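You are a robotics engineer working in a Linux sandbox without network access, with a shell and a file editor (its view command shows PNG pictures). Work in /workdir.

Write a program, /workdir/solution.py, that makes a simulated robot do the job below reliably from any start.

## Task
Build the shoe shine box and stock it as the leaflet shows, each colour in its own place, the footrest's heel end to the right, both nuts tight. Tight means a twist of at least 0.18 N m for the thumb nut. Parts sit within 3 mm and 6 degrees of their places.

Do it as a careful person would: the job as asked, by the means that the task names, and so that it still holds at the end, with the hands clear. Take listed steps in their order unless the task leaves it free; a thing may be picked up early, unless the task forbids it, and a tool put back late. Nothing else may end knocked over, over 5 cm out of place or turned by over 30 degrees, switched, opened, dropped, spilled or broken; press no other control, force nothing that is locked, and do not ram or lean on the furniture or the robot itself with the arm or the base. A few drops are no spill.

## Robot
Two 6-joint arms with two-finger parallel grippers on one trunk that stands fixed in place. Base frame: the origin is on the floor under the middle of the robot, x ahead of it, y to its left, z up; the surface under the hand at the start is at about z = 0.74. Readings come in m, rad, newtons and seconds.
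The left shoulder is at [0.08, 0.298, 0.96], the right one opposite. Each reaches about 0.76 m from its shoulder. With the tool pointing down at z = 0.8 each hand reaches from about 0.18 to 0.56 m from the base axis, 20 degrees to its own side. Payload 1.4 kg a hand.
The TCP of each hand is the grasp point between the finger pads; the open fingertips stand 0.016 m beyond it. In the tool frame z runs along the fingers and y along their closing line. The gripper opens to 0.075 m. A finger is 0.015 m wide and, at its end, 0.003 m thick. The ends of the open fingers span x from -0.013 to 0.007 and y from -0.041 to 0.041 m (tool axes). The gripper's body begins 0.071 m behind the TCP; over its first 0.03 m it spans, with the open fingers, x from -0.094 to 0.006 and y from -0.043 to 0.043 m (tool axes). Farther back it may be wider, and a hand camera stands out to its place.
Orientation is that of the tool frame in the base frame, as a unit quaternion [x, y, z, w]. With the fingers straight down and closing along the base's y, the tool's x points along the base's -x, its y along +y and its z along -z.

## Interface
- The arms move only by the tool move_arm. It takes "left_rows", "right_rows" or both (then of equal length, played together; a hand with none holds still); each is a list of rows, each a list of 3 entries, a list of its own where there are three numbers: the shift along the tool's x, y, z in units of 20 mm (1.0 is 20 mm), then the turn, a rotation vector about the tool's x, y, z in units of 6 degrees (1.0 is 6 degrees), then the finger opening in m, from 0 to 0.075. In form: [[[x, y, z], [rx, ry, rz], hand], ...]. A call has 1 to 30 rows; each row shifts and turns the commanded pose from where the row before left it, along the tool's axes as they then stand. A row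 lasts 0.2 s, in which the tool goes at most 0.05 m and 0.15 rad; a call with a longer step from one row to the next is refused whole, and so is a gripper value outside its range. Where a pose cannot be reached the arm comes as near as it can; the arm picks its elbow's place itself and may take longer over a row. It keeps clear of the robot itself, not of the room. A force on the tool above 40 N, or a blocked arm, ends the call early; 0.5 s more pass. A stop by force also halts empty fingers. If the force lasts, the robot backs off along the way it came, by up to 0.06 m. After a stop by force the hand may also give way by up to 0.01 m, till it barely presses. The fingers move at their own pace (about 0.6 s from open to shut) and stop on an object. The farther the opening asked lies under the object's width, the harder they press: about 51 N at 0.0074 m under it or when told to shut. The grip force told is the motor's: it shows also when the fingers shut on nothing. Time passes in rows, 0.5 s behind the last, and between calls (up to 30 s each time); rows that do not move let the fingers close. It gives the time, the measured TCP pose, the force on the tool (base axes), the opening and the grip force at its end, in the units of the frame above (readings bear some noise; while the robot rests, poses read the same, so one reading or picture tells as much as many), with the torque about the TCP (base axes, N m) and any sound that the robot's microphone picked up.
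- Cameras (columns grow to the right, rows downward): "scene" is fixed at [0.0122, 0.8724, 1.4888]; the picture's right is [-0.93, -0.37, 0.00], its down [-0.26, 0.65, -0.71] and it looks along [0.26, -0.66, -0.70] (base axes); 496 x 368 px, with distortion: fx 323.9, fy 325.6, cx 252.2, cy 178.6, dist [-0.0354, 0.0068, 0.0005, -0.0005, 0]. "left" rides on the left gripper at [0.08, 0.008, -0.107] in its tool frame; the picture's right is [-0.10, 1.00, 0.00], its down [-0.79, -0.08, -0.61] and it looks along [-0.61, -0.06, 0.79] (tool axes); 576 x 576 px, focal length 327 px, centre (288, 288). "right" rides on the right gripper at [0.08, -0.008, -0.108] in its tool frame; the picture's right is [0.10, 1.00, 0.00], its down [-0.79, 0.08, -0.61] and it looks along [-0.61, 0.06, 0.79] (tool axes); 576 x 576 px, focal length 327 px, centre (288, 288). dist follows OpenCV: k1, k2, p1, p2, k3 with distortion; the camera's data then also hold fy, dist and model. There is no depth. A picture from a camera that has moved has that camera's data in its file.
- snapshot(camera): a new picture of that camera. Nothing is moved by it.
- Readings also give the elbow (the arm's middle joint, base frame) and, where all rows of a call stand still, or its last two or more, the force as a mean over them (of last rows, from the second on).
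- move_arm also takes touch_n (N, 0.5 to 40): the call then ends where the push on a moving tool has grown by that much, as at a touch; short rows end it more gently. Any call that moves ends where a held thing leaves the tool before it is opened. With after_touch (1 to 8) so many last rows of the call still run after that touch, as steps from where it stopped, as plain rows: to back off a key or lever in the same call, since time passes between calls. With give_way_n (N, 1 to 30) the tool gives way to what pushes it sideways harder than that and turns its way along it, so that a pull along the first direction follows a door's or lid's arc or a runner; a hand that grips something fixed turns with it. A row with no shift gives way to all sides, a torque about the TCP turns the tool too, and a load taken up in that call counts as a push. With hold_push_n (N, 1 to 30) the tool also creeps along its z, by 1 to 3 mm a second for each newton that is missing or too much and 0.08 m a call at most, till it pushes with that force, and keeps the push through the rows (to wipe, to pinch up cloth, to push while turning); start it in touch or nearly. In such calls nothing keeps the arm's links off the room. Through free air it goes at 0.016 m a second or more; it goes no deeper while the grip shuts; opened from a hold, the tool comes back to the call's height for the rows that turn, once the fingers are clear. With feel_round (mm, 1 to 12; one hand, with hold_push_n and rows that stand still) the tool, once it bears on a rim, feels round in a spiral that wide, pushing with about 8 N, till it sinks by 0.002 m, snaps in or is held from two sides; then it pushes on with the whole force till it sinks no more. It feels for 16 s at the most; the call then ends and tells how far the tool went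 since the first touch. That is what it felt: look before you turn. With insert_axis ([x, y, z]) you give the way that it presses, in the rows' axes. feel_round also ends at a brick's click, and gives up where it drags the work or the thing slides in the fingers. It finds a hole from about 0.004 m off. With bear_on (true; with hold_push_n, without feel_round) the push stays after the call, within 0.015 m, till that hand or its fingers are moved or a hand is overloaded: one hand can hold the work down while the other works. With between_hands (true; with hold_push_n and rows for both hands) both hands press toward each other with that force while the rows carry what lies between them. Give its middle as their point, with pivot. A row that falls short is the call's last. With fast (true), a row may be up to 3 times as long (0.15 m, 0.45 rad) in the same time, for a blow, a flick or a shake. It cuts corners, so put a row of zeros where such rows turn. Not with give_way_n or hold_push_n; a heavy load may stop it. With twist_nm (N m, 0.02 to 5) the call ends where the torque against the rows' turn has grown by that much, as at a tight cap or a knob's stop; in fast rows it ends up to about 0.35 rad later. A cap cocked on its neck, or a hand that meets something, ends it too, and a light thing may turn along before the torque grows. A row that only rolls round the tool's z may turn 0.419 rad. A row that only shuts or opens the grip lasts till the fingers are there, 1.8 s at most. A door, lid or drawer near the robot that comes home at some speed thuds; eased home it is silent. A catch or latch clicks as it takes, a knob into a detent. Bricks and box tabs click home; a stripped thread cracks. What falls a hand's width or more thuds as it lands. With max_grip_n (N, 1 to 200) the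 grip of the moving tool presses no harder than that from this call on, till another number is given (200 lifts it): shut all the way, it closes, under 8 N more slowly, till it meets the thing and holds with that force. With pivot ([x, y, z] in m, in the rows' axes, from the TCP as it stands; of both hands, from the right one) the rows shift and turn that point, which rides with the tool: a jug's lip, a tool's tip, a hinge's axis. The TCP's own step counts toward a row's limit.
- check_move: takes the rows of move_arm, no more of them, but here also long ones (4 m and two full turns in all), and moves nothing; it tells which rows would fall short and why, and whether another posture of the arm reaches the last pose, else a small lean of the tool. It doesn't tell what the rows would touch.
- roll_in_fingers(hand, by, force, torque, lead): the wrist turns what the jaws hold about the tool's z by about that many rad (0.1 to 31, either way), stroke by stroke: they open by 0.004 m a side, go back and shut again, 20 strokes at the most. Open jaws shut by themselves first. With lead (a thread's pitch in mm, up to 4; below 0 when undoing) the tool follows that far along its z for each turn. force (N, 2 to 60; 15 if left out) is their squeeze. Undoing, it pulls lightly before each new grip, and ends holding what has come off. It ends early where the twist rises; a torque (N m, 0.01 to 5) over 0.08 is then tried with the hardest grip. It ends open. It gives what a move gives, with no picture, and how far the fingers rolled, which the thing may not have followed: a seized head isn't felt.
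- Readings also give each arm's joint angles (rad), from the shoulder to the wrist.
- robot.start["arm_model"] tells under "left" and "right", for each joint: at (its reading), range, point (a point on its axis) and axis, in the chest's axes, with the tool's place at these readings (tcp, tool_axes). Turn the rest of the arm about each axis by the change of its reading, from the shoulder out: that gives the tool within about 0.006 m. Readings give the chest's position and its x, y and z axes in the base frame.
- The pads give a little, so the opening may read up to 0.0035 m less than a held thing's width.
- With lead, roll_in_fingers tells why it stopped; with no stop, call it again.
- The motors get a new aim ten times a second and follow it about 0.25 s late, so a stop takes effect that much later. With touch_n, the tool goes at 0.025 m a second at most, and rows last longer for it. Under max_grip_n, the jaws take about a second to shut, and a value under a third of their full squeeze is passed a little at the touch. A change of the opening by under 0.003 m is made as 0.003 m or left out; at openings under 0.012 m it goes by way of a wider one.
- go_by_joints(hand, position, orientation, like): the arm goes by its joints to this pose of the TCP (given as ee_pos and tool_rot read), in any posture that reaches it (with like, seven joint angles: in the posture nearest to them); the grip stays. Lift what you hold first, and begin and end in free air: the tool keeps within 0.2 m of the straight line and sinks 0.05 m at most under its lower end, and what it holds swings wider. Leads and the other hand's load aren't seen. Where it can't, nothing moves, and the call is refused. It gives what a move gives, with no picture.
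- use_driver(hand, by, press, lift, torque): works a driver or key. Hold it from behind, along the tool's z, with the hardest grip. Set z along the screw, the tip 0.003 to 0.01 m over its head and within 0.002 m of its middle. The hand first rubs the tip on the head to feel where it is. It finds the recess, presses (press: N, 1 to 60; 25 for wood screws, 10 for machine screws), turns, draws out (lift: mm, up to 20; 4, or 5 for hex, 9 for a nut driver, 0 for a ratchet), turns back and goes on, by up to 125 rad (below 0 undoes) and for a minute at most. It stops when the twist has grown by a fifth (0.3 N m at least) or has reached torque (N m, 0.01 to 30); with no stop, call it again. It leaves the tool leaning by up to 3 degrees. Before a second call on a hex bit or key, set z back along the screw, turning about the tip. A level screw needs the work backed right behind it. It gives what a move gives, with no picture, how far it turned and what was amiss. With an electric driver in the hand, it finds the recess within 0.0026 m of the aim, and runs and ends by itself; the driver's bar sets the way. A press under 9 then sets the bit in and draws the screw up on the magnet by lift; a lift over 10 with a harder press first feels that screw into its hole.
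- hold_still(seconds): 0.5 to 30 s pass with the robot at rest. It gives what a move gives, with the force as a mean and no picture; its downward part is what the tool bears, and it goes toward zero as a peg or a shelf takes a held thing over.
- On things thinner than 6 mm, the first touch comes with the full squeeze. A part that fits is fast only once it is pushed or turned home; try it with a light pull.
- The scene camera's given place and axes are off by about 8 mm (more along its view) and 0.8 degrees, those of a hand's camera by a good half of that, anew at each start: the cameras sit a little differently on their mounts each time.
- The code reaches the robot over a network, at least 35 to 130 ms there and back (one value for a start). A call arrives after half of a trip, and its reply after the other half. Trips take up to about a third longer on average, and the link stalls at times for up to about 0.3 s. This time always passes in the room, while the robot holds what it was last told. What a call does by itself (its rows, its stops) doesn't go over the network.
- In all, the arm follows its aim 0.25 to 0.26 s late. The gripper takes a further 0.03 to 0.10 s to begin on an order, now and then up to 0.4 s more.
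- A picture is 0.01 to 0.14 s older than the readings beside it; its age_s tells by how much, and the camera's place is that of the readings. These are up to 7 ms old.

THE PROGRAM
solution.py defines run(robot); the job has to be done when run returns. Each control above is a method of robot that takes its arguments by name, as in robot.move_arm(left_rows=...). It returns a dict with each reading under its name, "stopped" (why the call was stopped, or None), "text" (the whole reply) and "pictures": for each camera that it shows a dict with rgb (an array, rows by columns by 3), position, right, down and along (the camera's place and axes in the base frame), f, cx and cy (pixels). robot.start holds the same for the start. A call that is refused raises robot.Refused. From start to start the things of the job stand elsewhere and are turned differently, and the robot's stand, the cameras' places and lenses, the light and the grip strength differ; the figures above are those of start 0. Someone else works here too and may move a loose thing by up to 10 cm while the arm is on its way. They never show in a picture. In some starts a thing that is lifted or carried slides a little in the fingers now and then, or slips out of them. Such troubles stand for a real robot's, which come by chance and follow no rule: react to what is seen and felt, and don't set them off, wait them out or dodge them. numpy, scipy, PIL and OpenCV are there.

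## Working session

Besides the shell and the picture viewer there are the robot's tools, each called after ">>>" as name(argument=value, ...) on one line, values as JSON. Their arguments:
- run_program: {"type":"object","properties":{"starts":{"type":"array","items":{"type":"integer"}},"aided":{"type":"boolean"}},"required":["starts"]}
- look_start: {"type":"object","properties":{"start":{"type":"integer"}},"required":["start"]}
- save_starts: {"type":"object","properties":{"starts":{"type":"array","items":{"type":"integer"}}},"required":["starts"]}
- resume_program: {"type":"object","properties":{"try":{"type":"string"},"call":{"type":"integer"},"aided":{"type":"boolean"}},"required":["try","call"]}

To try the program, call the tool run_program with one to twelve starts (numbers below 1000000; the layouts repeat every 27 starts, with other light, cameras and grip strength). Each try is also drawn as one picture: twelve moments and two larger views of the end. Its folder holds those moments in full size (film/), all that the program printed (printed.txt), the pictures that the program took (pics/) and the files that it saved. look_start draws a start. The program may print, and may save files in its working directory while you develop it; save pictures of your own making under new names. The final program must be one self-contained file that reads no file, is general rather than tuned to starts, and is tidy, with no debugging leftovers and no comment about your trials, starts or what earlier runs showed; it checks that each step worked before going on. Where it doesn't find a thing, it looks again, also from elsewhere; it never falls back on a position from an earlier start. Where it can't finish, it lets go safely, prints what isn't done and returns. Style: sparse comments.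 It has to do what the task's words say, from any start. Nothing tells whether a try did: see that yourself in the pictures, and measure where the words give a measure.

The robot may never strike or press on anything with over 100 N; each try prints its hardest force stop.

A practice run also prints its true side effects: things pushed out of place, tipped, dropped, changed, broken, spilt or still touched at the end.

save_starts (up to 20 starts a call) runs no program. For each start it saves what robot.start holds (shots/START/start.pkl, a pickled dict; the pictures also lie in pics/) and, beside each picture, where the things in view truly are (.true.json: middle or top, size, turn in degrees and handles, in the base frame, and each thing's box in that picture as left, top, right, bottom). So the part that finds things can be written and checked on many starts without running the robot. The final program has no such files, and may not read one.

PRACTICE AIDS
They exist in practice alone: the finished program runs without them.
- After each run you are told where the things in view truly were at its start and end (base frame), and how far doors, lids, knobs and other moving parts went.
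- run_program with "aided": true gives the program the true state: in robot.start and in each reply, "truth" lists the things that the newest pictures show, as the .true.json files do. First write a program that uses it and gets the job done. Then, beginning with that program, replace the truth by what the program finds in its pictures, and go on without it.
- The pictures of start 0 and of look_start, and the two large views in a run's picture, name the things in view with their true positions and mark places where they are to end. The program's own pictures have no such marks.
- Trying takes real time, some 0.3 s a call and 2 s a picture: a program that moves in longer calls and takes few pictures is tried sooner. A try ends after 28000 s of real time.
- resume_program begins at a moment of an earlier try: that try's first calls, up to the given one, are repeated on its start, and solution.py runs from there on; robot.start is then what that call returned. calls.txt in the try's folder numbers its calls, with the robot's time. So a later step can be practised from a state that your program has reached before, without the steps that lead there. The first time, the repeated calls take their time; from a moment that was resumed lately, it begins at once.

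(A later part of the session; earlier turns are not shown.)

```bash
cd /workdir && cat src/g_plan.py
```

```text
# ---------------------------------------------------------------- planning

PICK_GAP, FREE_GAP = 0.012, 0.006
Leg = namedtuple('Leg', 'merit arm grasp width skew twin spot taker', defaults=(None, None, (0, 0), np.eye(4), None, None))

# By how many degrees of lean and yaw the jaws may miss being square; shutting them squares the part.
SQUARE, SLIGHT, WIDE = ((0, 0),), ((0, 0), (-5, 0), (5, 0)), tuple(itertools.product((0, -12, 12), (0, -18, 18)))


class Trouble(Exception):
    """A step failed, and may be tried again."""


class Lost(Exception):
    """The job cannot go on."""


def least_gap(points, radii, bodies, cap=0.03):
    """For each row of balls, its distance from the table and the (shape, pose) bodies, up to the cap."""
    gaps = np.minimum(points[..., 2] - TABLE - radii, cap)
    radii = np.broadcast_to(radii, gaps.shape)
    lo, hi = points.min((0, 1)) - cap - radii.max(), points.max((0, 1)) + cap + radii.max()
    for shape, pose in bodies:
        middle, half = apply(pose, shape.middle), (shape.hi - shape.lo) / 2
        if np.all(np.abs(middle - (lo + hi) / 2) < (hi - lo) / 2 + np.abs(pose[:3, :3]) @ half):
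            local = (points - middle) @ pose[:3, :3]
            out = np.maximum(np.abs(local) - half, 0)
            outer = np.sqrt((out * out).sum(-1))
            near = outer - radii < gaps
            if near.any():
                d = shape.distance(local[near] + shape.middle)
                gaps[near] = np.minimum(gaps[near], np.where(d > 0, np.maximum(d, outer[near]), d) - radii[near])
    return gaps.min(1)


def skewed(tools, lean, yaw):
    if not lean and not yaw:
        return tools
    pads, tools = tools[..., :3, 3] + PAD * tools[..., :3, 2], np.array(tools)
    heading = about(2, np.arctan2(tools[..., 1, 1], tools[..., 0, 1]))
    tools[..., :3, :3] = about(2, yaw * DEG) @ heading @ about(1, lean * DEG) @ np.swapaxes(heading, -1, -2) @ tools[..., :3, :3]
    tools[..., :3, 3] = pads - PAD * tools[..., :3, 2]
    return tools


def opening_for(width, gap, skew):
    return min(width + gap + 0.0007 * math.hypot(*skew), OPEN)


@cache
def lookout_grid():
    """Joint angles from which a hand's camera overlooks the table."""
    poses = np.array([frame(R=turn(EZ * swing * DEG)) @ tool_down(out, 0, z, yaw, pitch)
                      for swing in range(-65, 61, 12) for out in (0.17, 0.23, 0.29, 0.35, 0.41, 0.47) for z in (0.0, 0.07)
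                      for yaw in range(-100, 101, 25) for pitch in (0, 12, 24, 36)])
    angles, room = solve_chain(poses)
    return angles[room > 0.1]


@cache
def make_zone(radius_mm, height_mm):
    s = Shape(None)
    s.rod(0, 0, 0, height_mm, radius_mm, ends=(0, 0), weight=0)
    return s.done()


@cache
def make_unseen():
    """Where things may stand before they have been found."""
    s = Shape(None)
    s.block(100, 1000, -900, 900, 740, 895, edges=False)
    s.block(640, 1000, -500, 500, 740, 1010, edges=False)
    return s.done()


class Planner(World):
    surveyed, daring, rng = False, False, np.random.default_rng(0)

    def obstacles(self, arm, *but):
        things = [(t.shape, t.pose) for t in self.known(arm.held, *but)]
        unseen = [] if self.surveyed else [(make_unseen(), np.eye(4))]
        return things + unseen + [(make_trunk(), np.eye(4))] + self.other(arm).bodies(radius_mm=54)

    def clearance(self, arm, angles, bodies, gap=None):
        """How far the arm, with what it holds, keeps from the bodies at each row of joint angles."""
        T, joints, axes = chain(angles)
        balls = hand_balls(round((arm.gap if gap is None else gap) / MM))
        if arm.held:
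            skin = apply(arm.held.local, arm.held.shape.skin[:160])
            balls = np.vstack([balls, np.c_[skin, np.full(len(skin), 2 * MM)]])
        links = [joints[:, 2] + k * (joints[:, 3] - joints[:, 2]) for k in np.linspace(0, 1, 6)] + [joints[:, 4] + MOTOR * axes[:, 4]]
        points = np.concatenate([carried(T, balls[:, :3]), np.stack(links, 1)], 1)
        return least_gap(apply(arm.stand, points), np.r_[balls[:, 3], [0.045] * len(links)], bodies)

    def lifted(self, arm, angles, height):
        """Joint angles that hold the hand higher, tipped outward where it must be."""
        T, axis = raised(arm.tool_at(angles), height), chain(angles)[2][1]
        options, room = arm.solve(np.array([nudged(T, np.r_[0, 0, 0, -axis * tip * DEG]) for tip in range(0, 50, 4)]))
        return np.clip(options[np.argmax(np.minimum(room, 0.04))], *arm.limits(0.02))

    def route(self, arm, goal, gap, wary=(), margin=0.022):
        """Corners of a free way to the goal's joint angles."""
        start, bodies, rng = arm.angles, self.obstacles(arm) + list(wary), np.random.default_rng(0)
        ends = self.clearance(arm, np.array([start, goal]), bodies, gap)

        def shortfall(vias):
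            path = between([start] + vias + [goal])
            way = np.r_[0, np.cumsum(np.linalg.norm(np.diff(chain(path)[0][:, :3, 3], axis=0), axis=1))]
            need = np.minimum(margin, np.minimum(ends[0] + 0.15 * way, ends[1] + 0.15 * (way[-1] - way)) - 0.002)
            return (need - self.clearance(arm, path, bodies, gap)).max()

        def candidates():
            yield []
            lifts = sorted(itertools.product((0, 0.025, 0.05, 0.09, 0.14), repeat=2), key=sum)[1:]
            for a, b in lifts:
                yield [self.lifted(arm, angles, h) for angles, h in ((start, a), (goal, b)) if h]
            for _ in range(120):
                a, b = (self.lifted(arm, angles, rng.uniform(0, 0.15)) for angles in (start, goal))
                middle = np.clip((a + b) / 2 + rng.normal(size=6) * (0.3, 0.25, 0.2, 0.15, 0.1, 0.4), *arm.limits(0.05))
                yield [a, self.lifted(arm, middle, rng.uniform(0, 0.08)), b]

        best = margin - 0.007, None
        for vias in candidates():
            best = min(best, (shortfall(vias), vias), key=lambda b: b[0])
            if best[0] <= 0:
                break
        if best[1] is None and wary:
            return self.route(arm, goal, gap)
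        if best[1] is None:
            raise Trouble(f'no free way for the {arm.name} arm')
        return np.array(best[1] + [goal])

    def lookout(self, arm, points, views, near, face=None):
        """Joint angles from which the points, or their face, are best seen in a way that the views do not yet show."""
        angles = lookout_grid()
        tools = arm.tool_at(angles)
        cameras = tools @ arm.lens
        rays = points - cameras[:, None, :3, 3]
        x, far = rays @ cameras[:, :3, :3], np.linalg.norm(rays, axis=2)
        u, v = (x[..., k] / np.maximum(x[..., 2], 0.01) for k in (0, 1))
        worth = ((np.abs(u) < 0.8) & (v > -0.8) & (v < np.where(np.abs(u) < 0.17 * (not arm.held), 0.25, -0.17))) / np.maximum(far, near) ** 1.5
        if face is not None:
            worth *= (rays @ face / far) ** 2
        for view in views:
            angle = np.arccos(np.clip((rays * unit(points - view.eye)).sum(2) / far, -1, 1))
            worth *= 1 - view.sees(points, view.robot(), 15) * np.clip(0.95 - angle, 0.3, 1)
        merit = worth.mean(1) * (1 - 0.04 * np.abs(angles - arm.angles).sum(1))
        merit[(tools[:, 0, 3] > 0.5) | (tools[:, 1, 3] * arm.side < 0.0)] = 0
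        order = np.argsort(-merit)[:240]
        free = np.minimum(self.clearance(arm, angles[order], self.obstacles(arm), OPEN), 0.025)
        order = order[free >= free.max()][:30]

        def unhidden(k):
            hidden = [shape.hides(apply(inv(T), cameras[k, :3, 3]), apply(inv(T), points), 0) for shape, T in self.other(arm).bodies()]
            return merit[k] * (1 - np.any(hidden, 0).mean())

        return angles[max(order, key=unhidden)]

    def hand_fit(self, arm, part, grips, pose, gap, skews=SQUARE, gone=()):
        """For each of the grips, how well it suits the part at this pose (below zero: not at all), and with which skew and twin."""
        square = pose @ part.twins[:, None] @ grips.grasps
        tools = np.array([skewed(square, *skew) for skew in skews])
        room = np.minimum(arm.solve(tools)[1], arm.solve(raised(tools, 0.03))[1] + 0.03)
        least_room, least_free = (0.02, -0.0015) if part.holder or self.daring else (0.05, 0.0009)
        merit = np.where((room > least_room) & (np.abs(square[..., 2, 1]) < 0.7), 0.3 + np.minimum(room, 0.3), -1.0)
        bodies = [(t.shape, t.pose) for t in self.known(part, *gone)] + [(make_trunk(), np.eye(4))] + [(part.shape, pose)] * (len(grips.widths) > 1)
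        for k, (lean, yaw) in enumerate(skews):
            for width in np.unique(grips.widths):
                balls = hand_balls(round(opening_for(width, gap, (lean, yaw)) / MM))
                for height, worth in ((0, 70), (0.01, 20), (0.035, 20)):
                    ok = (merit[k] > 0) & (grips.widths == width)
                    if ok.any():
                        free = least_gap(carried(raised(tools[k][ok], height), balls[:, :3]), balls[:, 3] * 1.06, bodies, 0.006)
                        merit[k][ok] = np.where(free > least_free, merit[k][ok] + free * worth, -1)
            merit[k] *= 1 - 0.015 * math.hypot(lean, yaw)
        merit = merit.reshape(-1, len(grips.widths))
        return (merit.max(0), *np.divmod(merit.argmax(0), part.folds))

    def free_spots(self, part):
        """Poses in which the part can stand clear of everything else."""
        gaps, skin = self.floor_plan(part), part.shape.skin
        yaws = np.arange(0, 2 * math.pi / part.folds - 0.01, math.pi / 6)
        poses = np.array([flat(x, y, 0, yaw) for x in np.arange(0.24, 0.64, 0.02) for y in np.arange(-0.5, 0.51, 0.02) for yaw in yaws])
        poses = poses[gaps(carried(poses, skin[:60])).min(1) > 0.014]
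        poses[:, 2, 3] = [self.ground(xy) for xy in poses[:, :2, 3]]
        return poses

    def choices(self, part):
        """The grips and skews with which the part may be taken as it lies."""
        if part.holder:
            return Grips(inv(part.local)[None], np.array([part.holder.gap]), np.zeros(1)), SQUARE
        skews = SQUARE if part.folds == ROUND and part.upright else WIDE if part.kind in LOOSE or self.daring else SLIGHT
        return part.usual if part.upright and not self.daring else part.spare, skews

    def blocker(self, part, end):
        """A part that has to be set aside before a hand can take this one, or put it at the end."""
        movable = [p for p in self.known(part) if p in self.parts and (p.seat is None or p.kind in STOCK)]
        for pose, gap, (grips, skews) in ((part.pose, PICK_GAP, self.choices(part)), (end, FREE_GAP, (part.usual, SQUARE))):
            middle = apply(pose, part.shape.middle)
            near = sorted(movable, key=lambda p: np.linalg.norm(apply(p.pose, p.shape.skin) - middle - 0.03 * EZ, axis=1).min())[:4]
            for gone in itertools.chain(*(itertools.combinations(near, n) for n in range(3))):
                if any(self.hand_fit(arm, part, grips, pose, gap, skews, gone)[0].max() > 0 for arm in self.arms):
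                    if gone:
                        return gone[0]
                    break

    def swings(self, part):
        """Ways to swing a part about a corner by a push next to the opposite one, as its poses, the spots pushed and the way they face."""
        centre, half = apply(part.pose, part.shape.middle), (part.shape.hi - part.shape.lo) / 2
        sides = (part.pose[:3, :3] * half).T[np.argsort(np.abs(part.pose[2, :3]))[:2]] * (1, 1, 0)
        for (a, b), i, j in itertools.product((sides, sides[::-1]), (1, -1), (1, -1)):
            face, edge = i * a, j * b
            pivot, spot = frame(centre - face - edge), centre + face + edge - 0.01 * unit(edge)
            moves = np.array([pivot @ flat(0, 0, 0, np.sign(cross(face, edge)[2]) * k * 6 * DEG) @ inv(pivot) for k in range(-1, 13)])
            for n in range(5, 15, 2):
                yield moves[:n] @ part.pose, carried(moves[:n], spot[None])[:, 0], moves[:n, :3, :3] @ unit(face)

    def pusher(self, arm, part, poses, spots, faces):
        """Poses of the shut tool that keep its tip on the spots, and their merit (below zero: none will do)."""
        balls, floor = hand_balls(0), apply(part.pose, part.shape.skin)[:, 2].min()
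        tips, rest = balls[balls[:, 2] > 0.012], balls[:, 2] < 0.008
        heading = math.atan2(*(spots[0] - arm.stand[:3, 3])[1::-1]) / DEG
        options = np.array(list(itertools.product((0.02, 0.028, 0.036, 0.044), range(-40, 41, 10), (0, 20, 35, 45, 55, 62, 68, 75), (0, -45, 45, -80, 80))))
        tools = np.array([[tool_down(0, 0, floor + up, heading + yaw, tilt) @ flat(0, 0, -TIP, roll * DEG)] * len(spots)
                          for up, yaw, tilt, roll in options])
        proud = ((tips[:, :3] - TIP * EZ) @ np.swapaxes(tools[:, 0, :3, :3], 1, 2) @ -faces.T + tips[:, 3:]).max(1)
        tools[..., :2, 3] += (spots + proud[..., None] * faces)[..., :2]
        room = np.minimum(arm.solve(tools)[1].min(1), arm.solve(raised(tools[:, 0], 0.03))[1] + 0.03)
        tipping = options[:, 0] / ((spots[1] - apply(part.pose, part.shape.middle)) @ faces[1])
        free = np.where((room > 0.04) & (tipping < 1.6), 0.004, -1)
        bodies = [(t.shape, t.pose) for t in self.known(part)] + [(make_trunk(), np.eye(4))]
        for k in range(0, len(spots), 2):
            if (ok := free > 0).any():
                points = carried(tools[ok, k], balls[:, :3])
                free[ok] = np.min([free[ok], least_gap(points, balls[:, 3], bodies, 0.008) - 0.004,
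                                   least_gap(points[:, rest], balls[rest, 3], [(part.shape, poses[k])], 0.004) + 0.0005], 0)
        merit = np.where(free > 0, 1 + np.minimum(room, 0.25) + 60 * free - 0.5 * tipping - 0.001 * np.abs(options[:, 3]), -1)
        return merit.max(), tools[merit.argmax()]

    def plan_push(self, part):
        """The arm, tool poses and part poses of a push after which the part can be taken better; None if there is none."""
        def fit(pose):
            return max(self.hand_fit(arm, part, grips, pose, PICK_GAP, skews)[0].max() for arm in self.arms)

        (grips, skews), gaps, options = self.choices(part), self.floor_plan(part), []
        least = max(fit(part.pose) + 0.1, 0)
        for poses, spots, faces in self.swings(part):
            if gaps(carried(poses[2:], part.shape.skin[:60])).min() > 0.006 and (gain := fit(poses[-1])) > least:
                for arm in self.arms:
                    merit, tools = self.pusher(arm, part, poses, spots, faces)
                    options += [(2 * gain + merit - 0.01 * len(poses), arm, tools, poses[1:])] if merit > 0 else []
        return max(options, key=lambda option: option[0])[1:] if options else None

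    def roomy_spots(self, part):
        spots = self.free_spots(part)
        out = np.min([np.linalg.norm(spots[:, :2, 3] - arm.stand[:2, 3], axis=1) for arm in self.arms], 0)
        cost = 0.5 * np.abs(out - 0.35) + 0.1 * np.linalg.norm(spots[:, :2, 3] - part.pose[:2, 3], axis=1) + self.rng.uniform(0, 0.02, len(spots))
        return spots[np.argsort(cost - np.minimum(self.floor_plan(part)(spots[:, :3, 3]), 0.11))[:20]]

    def lying_spots(self, part):
        """Roomy spots with the part on one of its sides."""
        rests = [frame(R=turn(axis * k * math.pi / 2)) @ frame(-part.shape.middle) for axis in (EX, EY) for k in (1, -1)]
        return [spot @ raised(rest, -apply(rest, part.shape.skin)[:, 2].min()) for spot in self.roomy_spots(part)[:10] for rest in rests]

    def plan(self, part, end, stops, direct=True):
        """The next leg of the part's way: to the end, to a spot where it is taken anew, or into the other hand."""
        holder, (grips, skews) = part.holder, self.choices(part)
        if holder:
            picks = {arm: (np.array([1.0 if arm is holder else -1.0]), [0], [0]) for arm in self.arms}
        else:
            picks = {arm: self.hand_fit(arm, part, grips, part.pose, PICK_GAP, skews) for arm in self.arms}
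        ends = {arm: self.hand_fit(arm, part, part.usual, end, FREE_GAP)[0] - part.usual.costs for arm in self.arms}
        able = [arm for arm in self.arms if picks[arm][0].max() > 0]

        def first_leg(pose, spot):
            legs = [Leg(-9, None)]
            for arm in able:
                (pick, skew, here), (place, _, there) = picks[arm], self.hand_fit(arm, part, grips, pose, FREE_GAP)
                merit = np.where(np.minimum(pick, place) > 0, pick + place - grips.costs, -9)
                k = merit.argmax()
                twin = part.twins[here[k]]
                legs.append(Leg(merit[k], arm, twin @ grips.grasps[k], grips.widths[k], skews[skew[k]], part.twins[there[k]] @ inv(twin), spot))
            return max(legs, key=lambda leg: leg.merit)

        def second_leg(spot):
            fits = [(self.hand_fit(arm, part, part.usual, spot, PICK_GAP)[0], ends[arm]) for arm in self.arms]
            return max(np.where((pick > 0) & (place + part.usual.costs > 0), pick + place, -9).max() for pick, place in fits)

        def reached(arm, poses, grasps):
            return (arm.solve(poses[:, None, None] @ part.twins[::part.folds // 6 or 1, None] @ grasps)[1] > 0.1).any(1)

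        leg = first_leg(end, None) if direct else Leg(-9, None)
        best = leg.merit + 0.5, leg
        if leg.merit > (0 if holder else 1.1):
            return leg
        spots = self.free_spots(part)
        first = second = np.full(len(spots), 9.0)
        for arm in able:
            ok = picks[arm][0] > 0
            first = np.minimum(first, np.where(reached(arm, spots, grips.grasps[ok]), grips.costs[ok], 9).min(1))
        for arm in self.arms:
            ok = ends[arm] + part.usual.costs > 0
            second = np.minimum(second, np.where(reached(arm, spots, part.usual.grasps[ok]), part.usual.costs[ok], 9).min(1, initial=9))
        crowd = np.maximum(0.06 - self.floor_plan(part)(spots[:, :3, 3]), 0)
        detour = sum(np.linalg.norm(spots[:, :2, 3] - T[:2, 3], axis=1) for T in (part.pose, end))
        order = np.argsort(0.5 * first + second + 6 * crowd + detour + self.rng.uniform(0, 0.25, len(spots)))
        lying = self.lying_spots(part) if holder and self.daring else []
        for k, spot in enumerate([*stops, *spots[order[:24]], *lying]):
            leg = first_leg(spot, spot)
            if leg.merit > -9:
                merit = min(leg.merit + 1.5, second_leg(spot)) + 0.3 * (leg.merit - 1.5) + 0.6 * (k < len(stops))
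                best = max(best, (max(merit, -8), leg), key=lambda option: option[0])
        if best[0] <= -8:
            legs = [self.handover(arm, part, grips, picks[arm], skews, ends[self.other(arm)]) for arm in able]
            best = max([best] + [(leg.merit, leg) for leg in legs], key=lambda option: option[0])
        return best[1]

    def handover(self, giver, part, grips, picks, skews, ends):
        """The best leg that holds the part out in the air for the other hand."""
        taker, (pick, skew, here), back = self.other(giver), picks, frame(-0.04 * EZ)
        angles = self.rng.uniform(*giver.limits(0.15), (150000, 6))
        tools = giver.tool_at(angles)
        ok = (np.abs(tools[:, :3, 3] - (0.38, 0, 0.97)) < (0.13, 0.16, 0.08)).all(1) & (tools[:, 2, 2] < 0.3)
        angles, tools, options = angles[ok][:1200], tools[ok][:1200], []
        gives, takes = (np.argsort(-merit - self.rng.uniform(0, 0.4, len(merit))) for merit in (pick - grips.costs, ends + 0.1 * -part.usual.costs))
        for k in [k for k in gives if pick[k] > 0][:14]:
            grasp, hand = part.twins[here[k]] @ grips.grasps[k], make_hand(round(grips.widths[k] / MM) + 8)
            for j, twin in itertools.product(takes[:16], part.twins[::part.folds // 8 or 1]):
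                D, balls = inv(grasp) @ twin @ part.usual.grasps[j], hand_balls(round((part.usual.widths[j] + PICK_GAP) / MM))
                points = carried(raised(np.array([D, D @ back, inv(back) @ D]), 2), balls[:, :3])
                free = least_gap(points, balls[:, 3], [(shape, flat(0, 0, 2)) for shape in (hand, make_stalk())], 0.015).min()
                if free > 0.003:
                    room = np.minimum(np.minimum(taker.solve(tools @ D)[1], taker.solve(tools @ D @ back)[1]), giver.solve(tools @ back)[1])
                    for i in np.argsort(-room)[:3]:
                        if room[i] > 0.1:
                            merit = pick[k] - grips.costs[k] + 0.5 * ends[j] + 60 * free + 2 * min(room[i], 0.3)
                            options.append((merit, k, grasp, i, D, part.usual.widths[j]))
        fixed = [(t.shape, t.pose) for t in self.known(part)] + [(make_trunk(), np.eye(4))]
        for merit, k, grasp, i, D, width in sorted(options, key=lambda option: -option[0])[:150]:
            pose, theirs = tools[i] @ inv(grasp), taker.solve(np.array([tools[i] @ D, tools[i] @ D @ back]))[0]
            if min(self.clearance(giver, angles[i:i + 1], fixed)[0], self.clearance(taker, theirs, fixed).min(),
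                   self.clearance(taker, theirs, giver.bodies(angles[i], 50)[2:]).min(),
                   least_gap(apply(pose, part.shape.skin)[None], np.zeros(1), fixed)[0]) > 0.025:
                return Leg(merit, giver, grasp, grips.widths[k], skews[skew[k]], spot=pose, taker=Leg(merit, taker, grasp @ D, width))
        return Leg(-9, None)

    def box_berth(self):
        """The pose, facing the robot, in which both arms reach the box best."""
        gaps, rim = self.floor_plan(self.box, *self.parts), self.box.shape.skin
        poses = self.aisle @ np.array([flat(x, y, 0, yaw * DEG) for x in np.arange(-0.1, 0.1, 0.005)
                                       for y in np.arange(-0.04, 0.041, 0.01) for yaw in range(-114, -65, 4)])
        poses = np.concatenate([poses, [self.box.pose]])
        cost = 60 * np.maximum(0.016 - gaps(carried(poses, rim)).min(1), 0) + np.abs(wrap(
            np.arctan2(poses[:, 1, 0], poses[:, 0, 0]) + math.pi / 2)) ** 2
        for arm in self.arms:
            own, far, front = np.moveaxis(carried(poses, np.array([(-0.153, 0, 0), (0.14, -0.03, 0), (0.12, -0.063, 0)]) * (arm.side, 1, 1)), 1, 0)
            own, far = (np.linalg.norm((p - arm.stand[:3, 3])[:, :2], axis=1) for p in (own, far))
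            cost += 150 * np.maximum(own - 0.4, 0) ** 2 + 10 * np.maximum(far - 0.5, 0) ** 2 + 100 * np.maximum(0.32 - front[:, 0], 0) ** 2
        cost[-1] -= 0.2
        return poses[cost.argmin()]

    def box_path(self, goal, gaps):
        """Poses through which the box slides to the goal, and how far they keep from other things."""
        rng, rim = np.random.default_rng(0), self.box.shape.skin[:200]
        a = np.r_[self.box.pose[:2, 3], yaw_of(self.box.pose)]
        b = np.r_[goal[:2, 3], a[2] + wrap(yaw_of(goal) - a[2])]
        best = -np.inf, None, None
        for trial in range(400):
            spot = apply(self.aisle, rng.normal(size=3) * (0.03, 0.02, 0))[:2]
            vias = [np.r_[spot, a[2] + k * (b[2] - a[2])] for k in np.sort(rng.choice([0, 0.1, 0.25, 0.75, 0.9, 1], trial % 3, False))]
            way = between(np.array([a] + vias + [b]) * (1, 1, 0.16), 0.008)
            poses = np.tile(flat(0, 0, TABLE), (len(way), 1, 1))
            poses[:, :2, 3], poses[:, :3, :3] = way[:, :2], about(2, way[:, 2] / 0.16)
            free = gaps(carried(poses, rim)).min(1)
            least = (free + np.maximum(0.015 - free[0] - 0.002 * np.arange(len(free)), 0)).min()
            merit = min(least, 0.016) + 0.1 * np.minimum(free, 0.03).mean() - 0.0001 * len(way)
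            best = max(best, (merit, poses, least), key=lambda row: row[0])
        return best[1:]

    def box_grip(self, path):
        """The arm and grasp that take the box farthest along the path, and how far."""
        options, (grasps, widths, costs) = [], self.box.usual
        for arm in self.arms:
            fit = self.hand_fit(arm, self.box, self.box.usual, path[0], PICK_GAP)[0] - costs
            room = arm.solve(path[:, None] @ grasps)[1]
            lasts = np.cumprod(room > 0.08, axis=0).sum(0)
            options += [(lasts[k] / len(path) + 0.2 * fit[k], arm, k, lasts[k]) for k in np.flatnonzero((fit > 0) & (lasts > 1))]
        best = 0, None, None, 0
        for merit, arm, k, lasts in sorted(options, key=lambda o: -o[0])[:40]:
            if merit > best[0]:
                angles = arm.solve(path[:lasts] @ grasps[k])[0]
                bodies = [(t.shape, t.pose) for t in self.known(self.box, *self.cargo)] + [(make_trunk(), np.eye(4))]
                free = np.cumprod(self.clearance(arm, angles, bodies, widths[k]) > 0.008).sum()
                best = max(best, (merit - (lasts - free) / len(path), arm, k, free), key=lambda o: o[0])
        if best[3] < 2:
            raise Trouble('the box cannot be reached')
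        return best[1:]
```

```bash
cd /workdir && cat src/h_job.py
```

```text
# ---------------------------------------------------------------- handling

def patch(pose, x0, x1, y0, y1, step=0.05):
    return apply(pose, np.array([(x, y, 0.03) for x in np.arange(x0, x1 + 0.001, step) for y in np.arange(y0, y1 + 0.001, step)]))


class Handler(Planner):
    def go(self, arm, path, pace, **options):
        stopped = arm.glide(path, pace, **options)
        if stopped:
            raise Trouble(f'the {arm.name} arm was stopped: {stopped}')

    def travel(self, arm, angles, opening=None, wary=()):
        self.go(arm, self.route(arm, angles, max(arm.gap, opening or 0), wary), 0.034, opening=opening)

    def slide(self, arm, *poses, pace=0.02, **options):
        self.go(arm, arm.line(*poses), pace, **options)

    def rise(self, arm, height):
        self.slide(arm, arm.tool_at(self.lifted(arm, arm.angles, height)), pace=0.025)

    def park(self, arm):
        home = arm.solve(tool_down(0.25, 0.44 * arm.side, 1.02, 20 * arm.side, 8))[0]
        if np.abs(home - arm.angles).max() > 0.1:
            self.travel(arm, home)

    def overlook(self, arm, points, views, count, near=0.33):
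        self.park(self.other(arm))
        for _ in range(count):
            self.travel(arm, self.lookout(arm, points, views, near), None if arm.held else OPEN)
            views.append(self.picture(arm))
            for thing in [self.box] + self.trays if self.surveyed else ():
                self.track(views[-1], thing)

    def survey(self):
        views = []
        for arm in self.arms:
            arm.anchor()
            self.belief.reset(arm.hand.span, spread(0.2, 0.2, 0.05, 0.05))
        for _ in range(3):
            for arm in self.arms:
                own = [v for v in views if v.arm is arm]
                self.overlook(arm, patch(flat(0, 0.1 * arm.side, TABLE), 0.3, 0.65, -0.3, 0.3), own, 4, 0.5)
                arm.white = table_colour(own)
                views += own[-4:]
            if self.find_box(views) and self.find_fixtures(views):
                break
        else:
            raise Trouble('the box and the trays were not found')
        for arm, tray in zip(self.arms[::-1], self.trays[::-1]):
            self.overlook(arm, patch(tray.pose, -0.2, 0.3, -0.15, 0.15), views, 4)
        self.revisit(views, lambda v: [self.box] + self.trays)
        for _ in range(3):
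            self.find_parts(views)
            for arm in self.arms if any(p.local is None for p in self.parts) else ():
                self.overlook(arm, patch(self.aisle, -0.15, 0.35, *sorted((0, 0.6 * arm.side))), views, 3)
        self.surveyed = True
        return views

    def find_parts(self, views):
        missing = [p for p in self.parts if p.local is None]
        for part in missing * 2:
            if part.local is None:
                self.find(part, views, (self.aisle, -0.19, 0.42, -0.65, 0.65))
        for kind in {'brush', 'jar'} & {p.kind for p in missing}:
            self.tell_colours(kind, views)

    def lose(self, part):
        part.last, part.seat = apply(part.pose, part.shape.middle), None
        if part.holder:
            part.holder.held = None
        part.parent = part.local = None

    def seek(self, part):
        """Look for a part around where it last was, farther and farther out."""
        around, views = self.aisle[:3, 3] if part.last is None else part.last, []
        arms = sorted(self.arms, key=lambda arm: norm(around - arm.stand[:3, 3]))
        for reach, count in ((0.05, 1), (0.09, 2), (0.2, 2), (0.3, 2)):
            for arm in arms[:count]:
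                self.overlook(arm, patch(flat(*around[:2], TABLE), *(-1.6 * reach, 1.6 * reach) * 2, 0.4 * reach), views, 4 - count // 2, 0.24)
            found = self.find(part, views, (frame(around), *(-0.07 - 2 * reach, 0.07 + 2 * reach) * 2), around, reach)
            save(f'seek{CALLS[0]}', (self, views, part))
            if found:
                return
        raise Lost(f'the {part.name} was not found')

    def seek_box(self):
        views = []
        for arm in self.arms * 2:
            self.overlook(arm, patch(self.box.pose, -0.2, 0.2, -0.15, 0.15), views, 2, 0.4)
            if self.track(views[-1], self.box, 0.65, spread(4, 0, 0, 2)) or (self.find_box(views) and self.track(views[-1], self.box)):
                return
        raise Lost('the box was not found')

    def approach(self, arm, part, tool, opening):
        """Go above the tool's pose and look at the part from there; tells how far above."""
        self.park(self.other(arm))
        top = apply(part.pose, part.shape.skin)[:, 2].max()
        hover = max(0.04, top - tool[2, 3] + 0.035)
        zone = make_zone(round(100 + part.shape.reach / MM), round((top - TABLE) / MM - 10)), flat(*part.pose[:2, 3], TABLE)
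        self.travel(arm, self.lifted(arm, arm.solve(tool)[0], hover), opening, [zone])
        view = self.picture(arm)
        for thing in self.trays + [self.box] * (part is not self.box):
            self.track(view, thing)
        if not self.track(view, part, 0.5, part.doubt(6, 1, 1 if part.upright else 4, 5)):
            self.seek_box() if part is self.box else self.lose(part)
            raise Trouble(f'the {part.name} is not where it was')
        return hover

    def push(self, part, arm, tools, poses):
        hover = self.approach(arm, part, tools[0], 0)
        moved = flat(*part.pose[:2, 3], 0, offset(part.pose, poses[0])[5]) @ flat(*-poses[0, :2, 3], 0)
        self.slide(arm, raised(moved @ tools[0], 0.6 * hover), moved @ tools[0])
        log('at push', offset(arm.pose, moved @ tools[0]) * 1e3, part.pose[:3, 3] * 1e3, yaw_of(part.pose) / DEG)
        self.slide(arm, *moved @ tools[1:], moved @ tools[-2], pace=0.008, learn=False)
        self.put(part, moved @ poses[-1], part.doubt(5, 0.5, 0.5, 6))
        self.rise(arm, hover)
        self.see_landed(self.picture(arm), part, moved @ poses)
        log('pushed', part.local is not None and offset(part.pose, moved @ poses[-1]) * 1e3)

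    def grasp(self, arm, part, grasp, width, skew=(0, 0)):
        opening = opening_for(width, PICK_GAP, skew)
        hover = self.approach(arm, part, skewed(part.pose @ grasp, *skew), opening)
        tool = skewed(part.pose @ grasp, *skew)
        shallow = apply(tool, TIP * EZ)[2] - self.ground(tool[:2, 3]) < 0.002 and part.kind != 'nut'
        self.slide(arm, raised(tool, 0.6 * hover), raised(tool, -0.002 * shallow))
        miss = offset(arm.pose, tool)
        log('at grasp', part.name, miss * 1e3)
        if 0.003 < norm(miss[:3]) < 0.008 or (part.kind == 'nut' and norm(miss[:3]) > 0.002):
            self.slide(arm, raised(tool, 0.006), tool, pace=0.008)
            log('again', offset(arm.pose, tool) * 1e3)
        if norm(offset(arm.pose, tool)[:3]) < 0.008:
            arm.grip(0, max_grip_n=part.squeeze)
        log('gripped', arm.gap * 1e3, arm.squeeze, offset(arm.pose, tool) * 1e3)
        if arm.opening or not -min(0.005, width / 2) < arm.gap - width < 0.005:
            arm.anchor()
            arm.grip(opening)
            self.rise(arm, hover)
            self.seek_box() if part is self.box else self.lose(part)
            raise Trouble(f'the {part.name} was missed')

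    def move_box(self):
        """Slide the box to where both arms reach it."""
        goal, (grasps, widths, _) = self.box_berth(), self.box.usual
        d = offset(goal, self.box.pose)
        log('box off', d * 1e3)
        if norm(d[:3]) < 0.012 and abs(d[5]) < 4 * DEG:
            self.berth = self.box.pose
            return True
        path, free = self.box_path(goal, self.floor_plan(self.box, *self.cargo))
        arm, k, count = self.box_grip(path)
        log('path', len(path), free * 1e3, arm.name, k // 14, k % 14, count)
        self.grasp(arm, self.box, grasps[k], widths[k])
        if norm(offset(path[0], self.box.pose)[:3]) < 0.015:
            hold = inv(self.box.pose) @ arm.pose
            stopped = arm.glide(arm.solve(path[1:count] @ hold)[0], 0.016, learn=False)
            aim = end = path[count - 1] @ hold
            for _ in range(3):
                d = offset(end, arm.pose) * (1, 1, 0, 0, 0, 1)
                log('dragged', offset(end, arm.pose) * 1e3, arm.force)
                if stopped or norm(d[:3]) > 0.04 or (norm(d[:3]) < 0.004 and abs(d[5]) < 1.5 * DEG):
                    break
                aim = nudged(aim, d)
                stopped = arm.glide(arm.line(aim), 0.016, learn=False)
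            arm.anchor()
            pose = arm.pose @ inv(hold)
            self.put(self.box, flat(*pose[:2, 3], TABLE, yaw_of(pose)), spread(6, 0, 0, 3))
        arm.grip(widths[k] + PICK_GAP)
        self.rise(arm, 0.07)
        if not self.track(self.picture(arm), self.box, slack=spread(15, 0, 0, 8)):
            self.seek_box()

    def take_hold(self, arm, part, grasp, scale):
        slip = offset(inv(arm.pose) @ part.pose @ grasp, np.eye(4)) * (1, 0, 1, 0, 1, 0)
        self.put(part, arm.pose @ nudged(np.eye(4), slip) @ inv(grasp), np.zeros((6, 6)), arm)
        arm.held, part.seat = part, None
        self.loosen_in_hand(part, scale)

    def pick(self, part, leg):
        self.grasp(leg.arm, part, leg.grasp, leg.width, leg.skew)
        self.take_hold(leg.arm, part, leg.grasp, 2 if any(leg.skew) or not part.upright else 1)
        self.rise(leg.arm, 0.04)
        self.follow(self.picture(leg.arm), part)
        log('in hand', offset(part.local @ leg.grasp, np.eye(4)) * 1e3)

    def loosen_in_hand(self, part, scale):
        M = moved_to(part.local[:3, 3], PAD * EZ)
        self.belief.widen(part.span, M @ np.diag([1.2 * MM, 0.3 * MM, 1.2 * MM, 0.4 * DEG, 1.5 * DEG, 0.5 * DEG]) ** 2 @ M.T * scale ** 2)

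    def follow(self, view, part):
        """Fit a held part, which may have slid or swung in the fingers."""
        arm = part.holder
        if arm.gap < 0.002:
            raise Trouble(f'the {part.name} slipped out')
        pads, across = apply(arm.pose, PAD * EZ), arm.pose[:3, 1]
        down = across * across[2] - EZ
        starts = [frame(pads + down * sink, turn(across * swing * DEG)) @ frame(-pads) @ part.pose
                  for sink in (0, 0.009, 0.018, 0.027) for swing in (-24, -12, 0, 12, 24)]
        M = moved_to(part.pose[:3, 3], pads) @ np.kron(np.eye(2), arm.pose[:3, :3])
        self.refit(view, part, starts, M @ np.diag([3.5 * MM, 0.4 * MM, 3.5 * MM, 1 * DEG, 4 * DEG, 1 * DEG]) ** 2 @ M.T)
        if self.track(view, part, 0.4) is False and view.arm is arm:
            raise Trouble(f'the {part.name} has shifted in the fingers')

    def observe(self, arm, mates=(), strained=False):
        view = self.picture(arm, strained)
        seen = self.track(view, self.box, 0.45, spread(2, 0, 0, 1))
        for thing in self.trays + list(mates):
            self.track(view, thing)
        self.follow(view, arm.held)
        return seen

    def side_view(self, arm, part, face):
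        self.travel(arm, self.lookout(arm, apply(part.pose, part.shape.skin[:30]), [], 0.16, face), OPEN)
        return self.picture(arm)

    def look_across(self, part, mates):
        """Let the other hand's camera tell what the holder's hardly can: how far off the part is, and how it is tilted."""
        arm = self.other(part.holder)
        with suppress(Trouble):
            view = self.side_view(arm, part, part.holder.pose[:3, 1])
            if self.track(view, self.box, 0.45):
                for thing in mates:
                    self.track(view, thing)
                self.follow(view, part)
        self.park(arm)

    def see_landed(self, view, part, landings):
        """See whether the part stayed where it was let go, or sank to one of the landings."""
        for thing in [self.box] + self.trays:
            self.track(view, thing)
        self.refit(view, part, landings, part.doubt(1, 1, 1, 1))
        if self.track(view, part, 0.5, part.doubt(3, 3, 2, 3)) is False:
            self.lose(part)

    def release(self, part, base, landings):
        arm, drop = part.holder, landings[0][2, 3] - part.pose[2, 3]
        down = abs(drop) < 0.0045
        self.put(part, raised(part.pose, drop * down), part.doubt(1.5, 0.6 if down else 1.5, 1.5, 1.5), base)
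        arm.held, bodies, width = None, self.obstacles(arm, part), arm.gap
        gaps = [g for g in (0.02, 0.014, 0.01) if self.clearance(arm, arm.angles[None], bodies, min(width + g, OPEN))[0] > 0.0012]
        arm.grip(width + (gaps + [FREE_GAP])[0])
        self.rise(arm, max(0.035, apply(part.pose, part.shape.skin)[:, 2].max() - arm.pose[2, 3] + 0.03))
        self.see_landed(self.picture(arm), part, landings)
        if part.kind in DIVIDERS and part.parent is self.box:
            self.loosen(part, spread(0.3, 1, 0.5, 0))
            self.see_landed(self.side_view(arm, part, part.pose[:3, 1]), part, landings)

    def put_down(self, part, spot):
        arm = part.holder
        self.travel(arm, self.lifted(arm, arm.solve(raised(spot, 0.005) @ inv(part.local))[0], 0.028))
        try:
            self.observe(arm)
        except Trouble:
            if arm.gap < 0.002:
                raise
        self.slide(arm, raised(spot, 0.008) @ inv(part.local), raised(spot, -0.003) @ inv(part.local), pace=0.008)
        arm.anchor()
        self.release(part, None, [spot])

    def hand_over(self, part, leg):
        giver, (_, taker, grasp, width) = leg.arm, leg.taker[:4]
        self.travel(giver, giver.solve(leg.spot @ leg.grasp)[0])
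        self.follow(self.picture(giver), part)
        self.travel(taker, taker.solve(part.pose @ grasp @ frame(-0.04 * EZ))[0], width + PICK_GAP)
        if self.track(self.picture(taker), part, 0.45, part.doubt(3, 3, 2, 2)) is False or giver.gap < 0.002:
            raise Trouble(f'the {part.name} is not where it should be held')
        self.slide(taker, part.pose @ grasp @ frame(-0.025 * EZ), part.pose @ grasp, pace=0.012)
        log('taking', offset(taker.pose, part.pose @ grasp) * 1e3)
        taker.grip(0, max_grip_n=part.squeeze)
        log('taken', taker.gap * 1e3, giver.gap * 1e3)
        if not -min(0.005, width / 2) < taker.gap - width < 0.005:
            taker.grip(width + PICK_GAP)
            self.slide(taker, taker.pose @ frame(-0.04 * EZ))
            raise Trouble(f'the {part.name} was missed')
        self.take_hold(taker, part, grasp, 2.5)
        giver.held = None
        giver.grip(giver.gap + 0.008)
        self.slide(giver, giver.pose @ frame(-0.04 * EZ), pace=0.012)
        self.park(giver)
        self.follow(self.picture(taker), part)

    def regain(self):
        """After trouble: stop pushing, see what is still held and get clear."""
        for arm in self.arms:
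            arm.anchor()
            if arm.held and arm.gap < 0.002:
                self.lose(arm.held)
            if not arm.held and not arm.opening:
                arm.grip(arm.gap + PICK_GAP)
            if self.clearance(arm, arm.angles[None], self.obstacles(arm))[0] < 0.012:
                arm.glide(arm.line(arm.tool_at(self.lifted(arm, arm.angles, 0.045))), 0.015)
```

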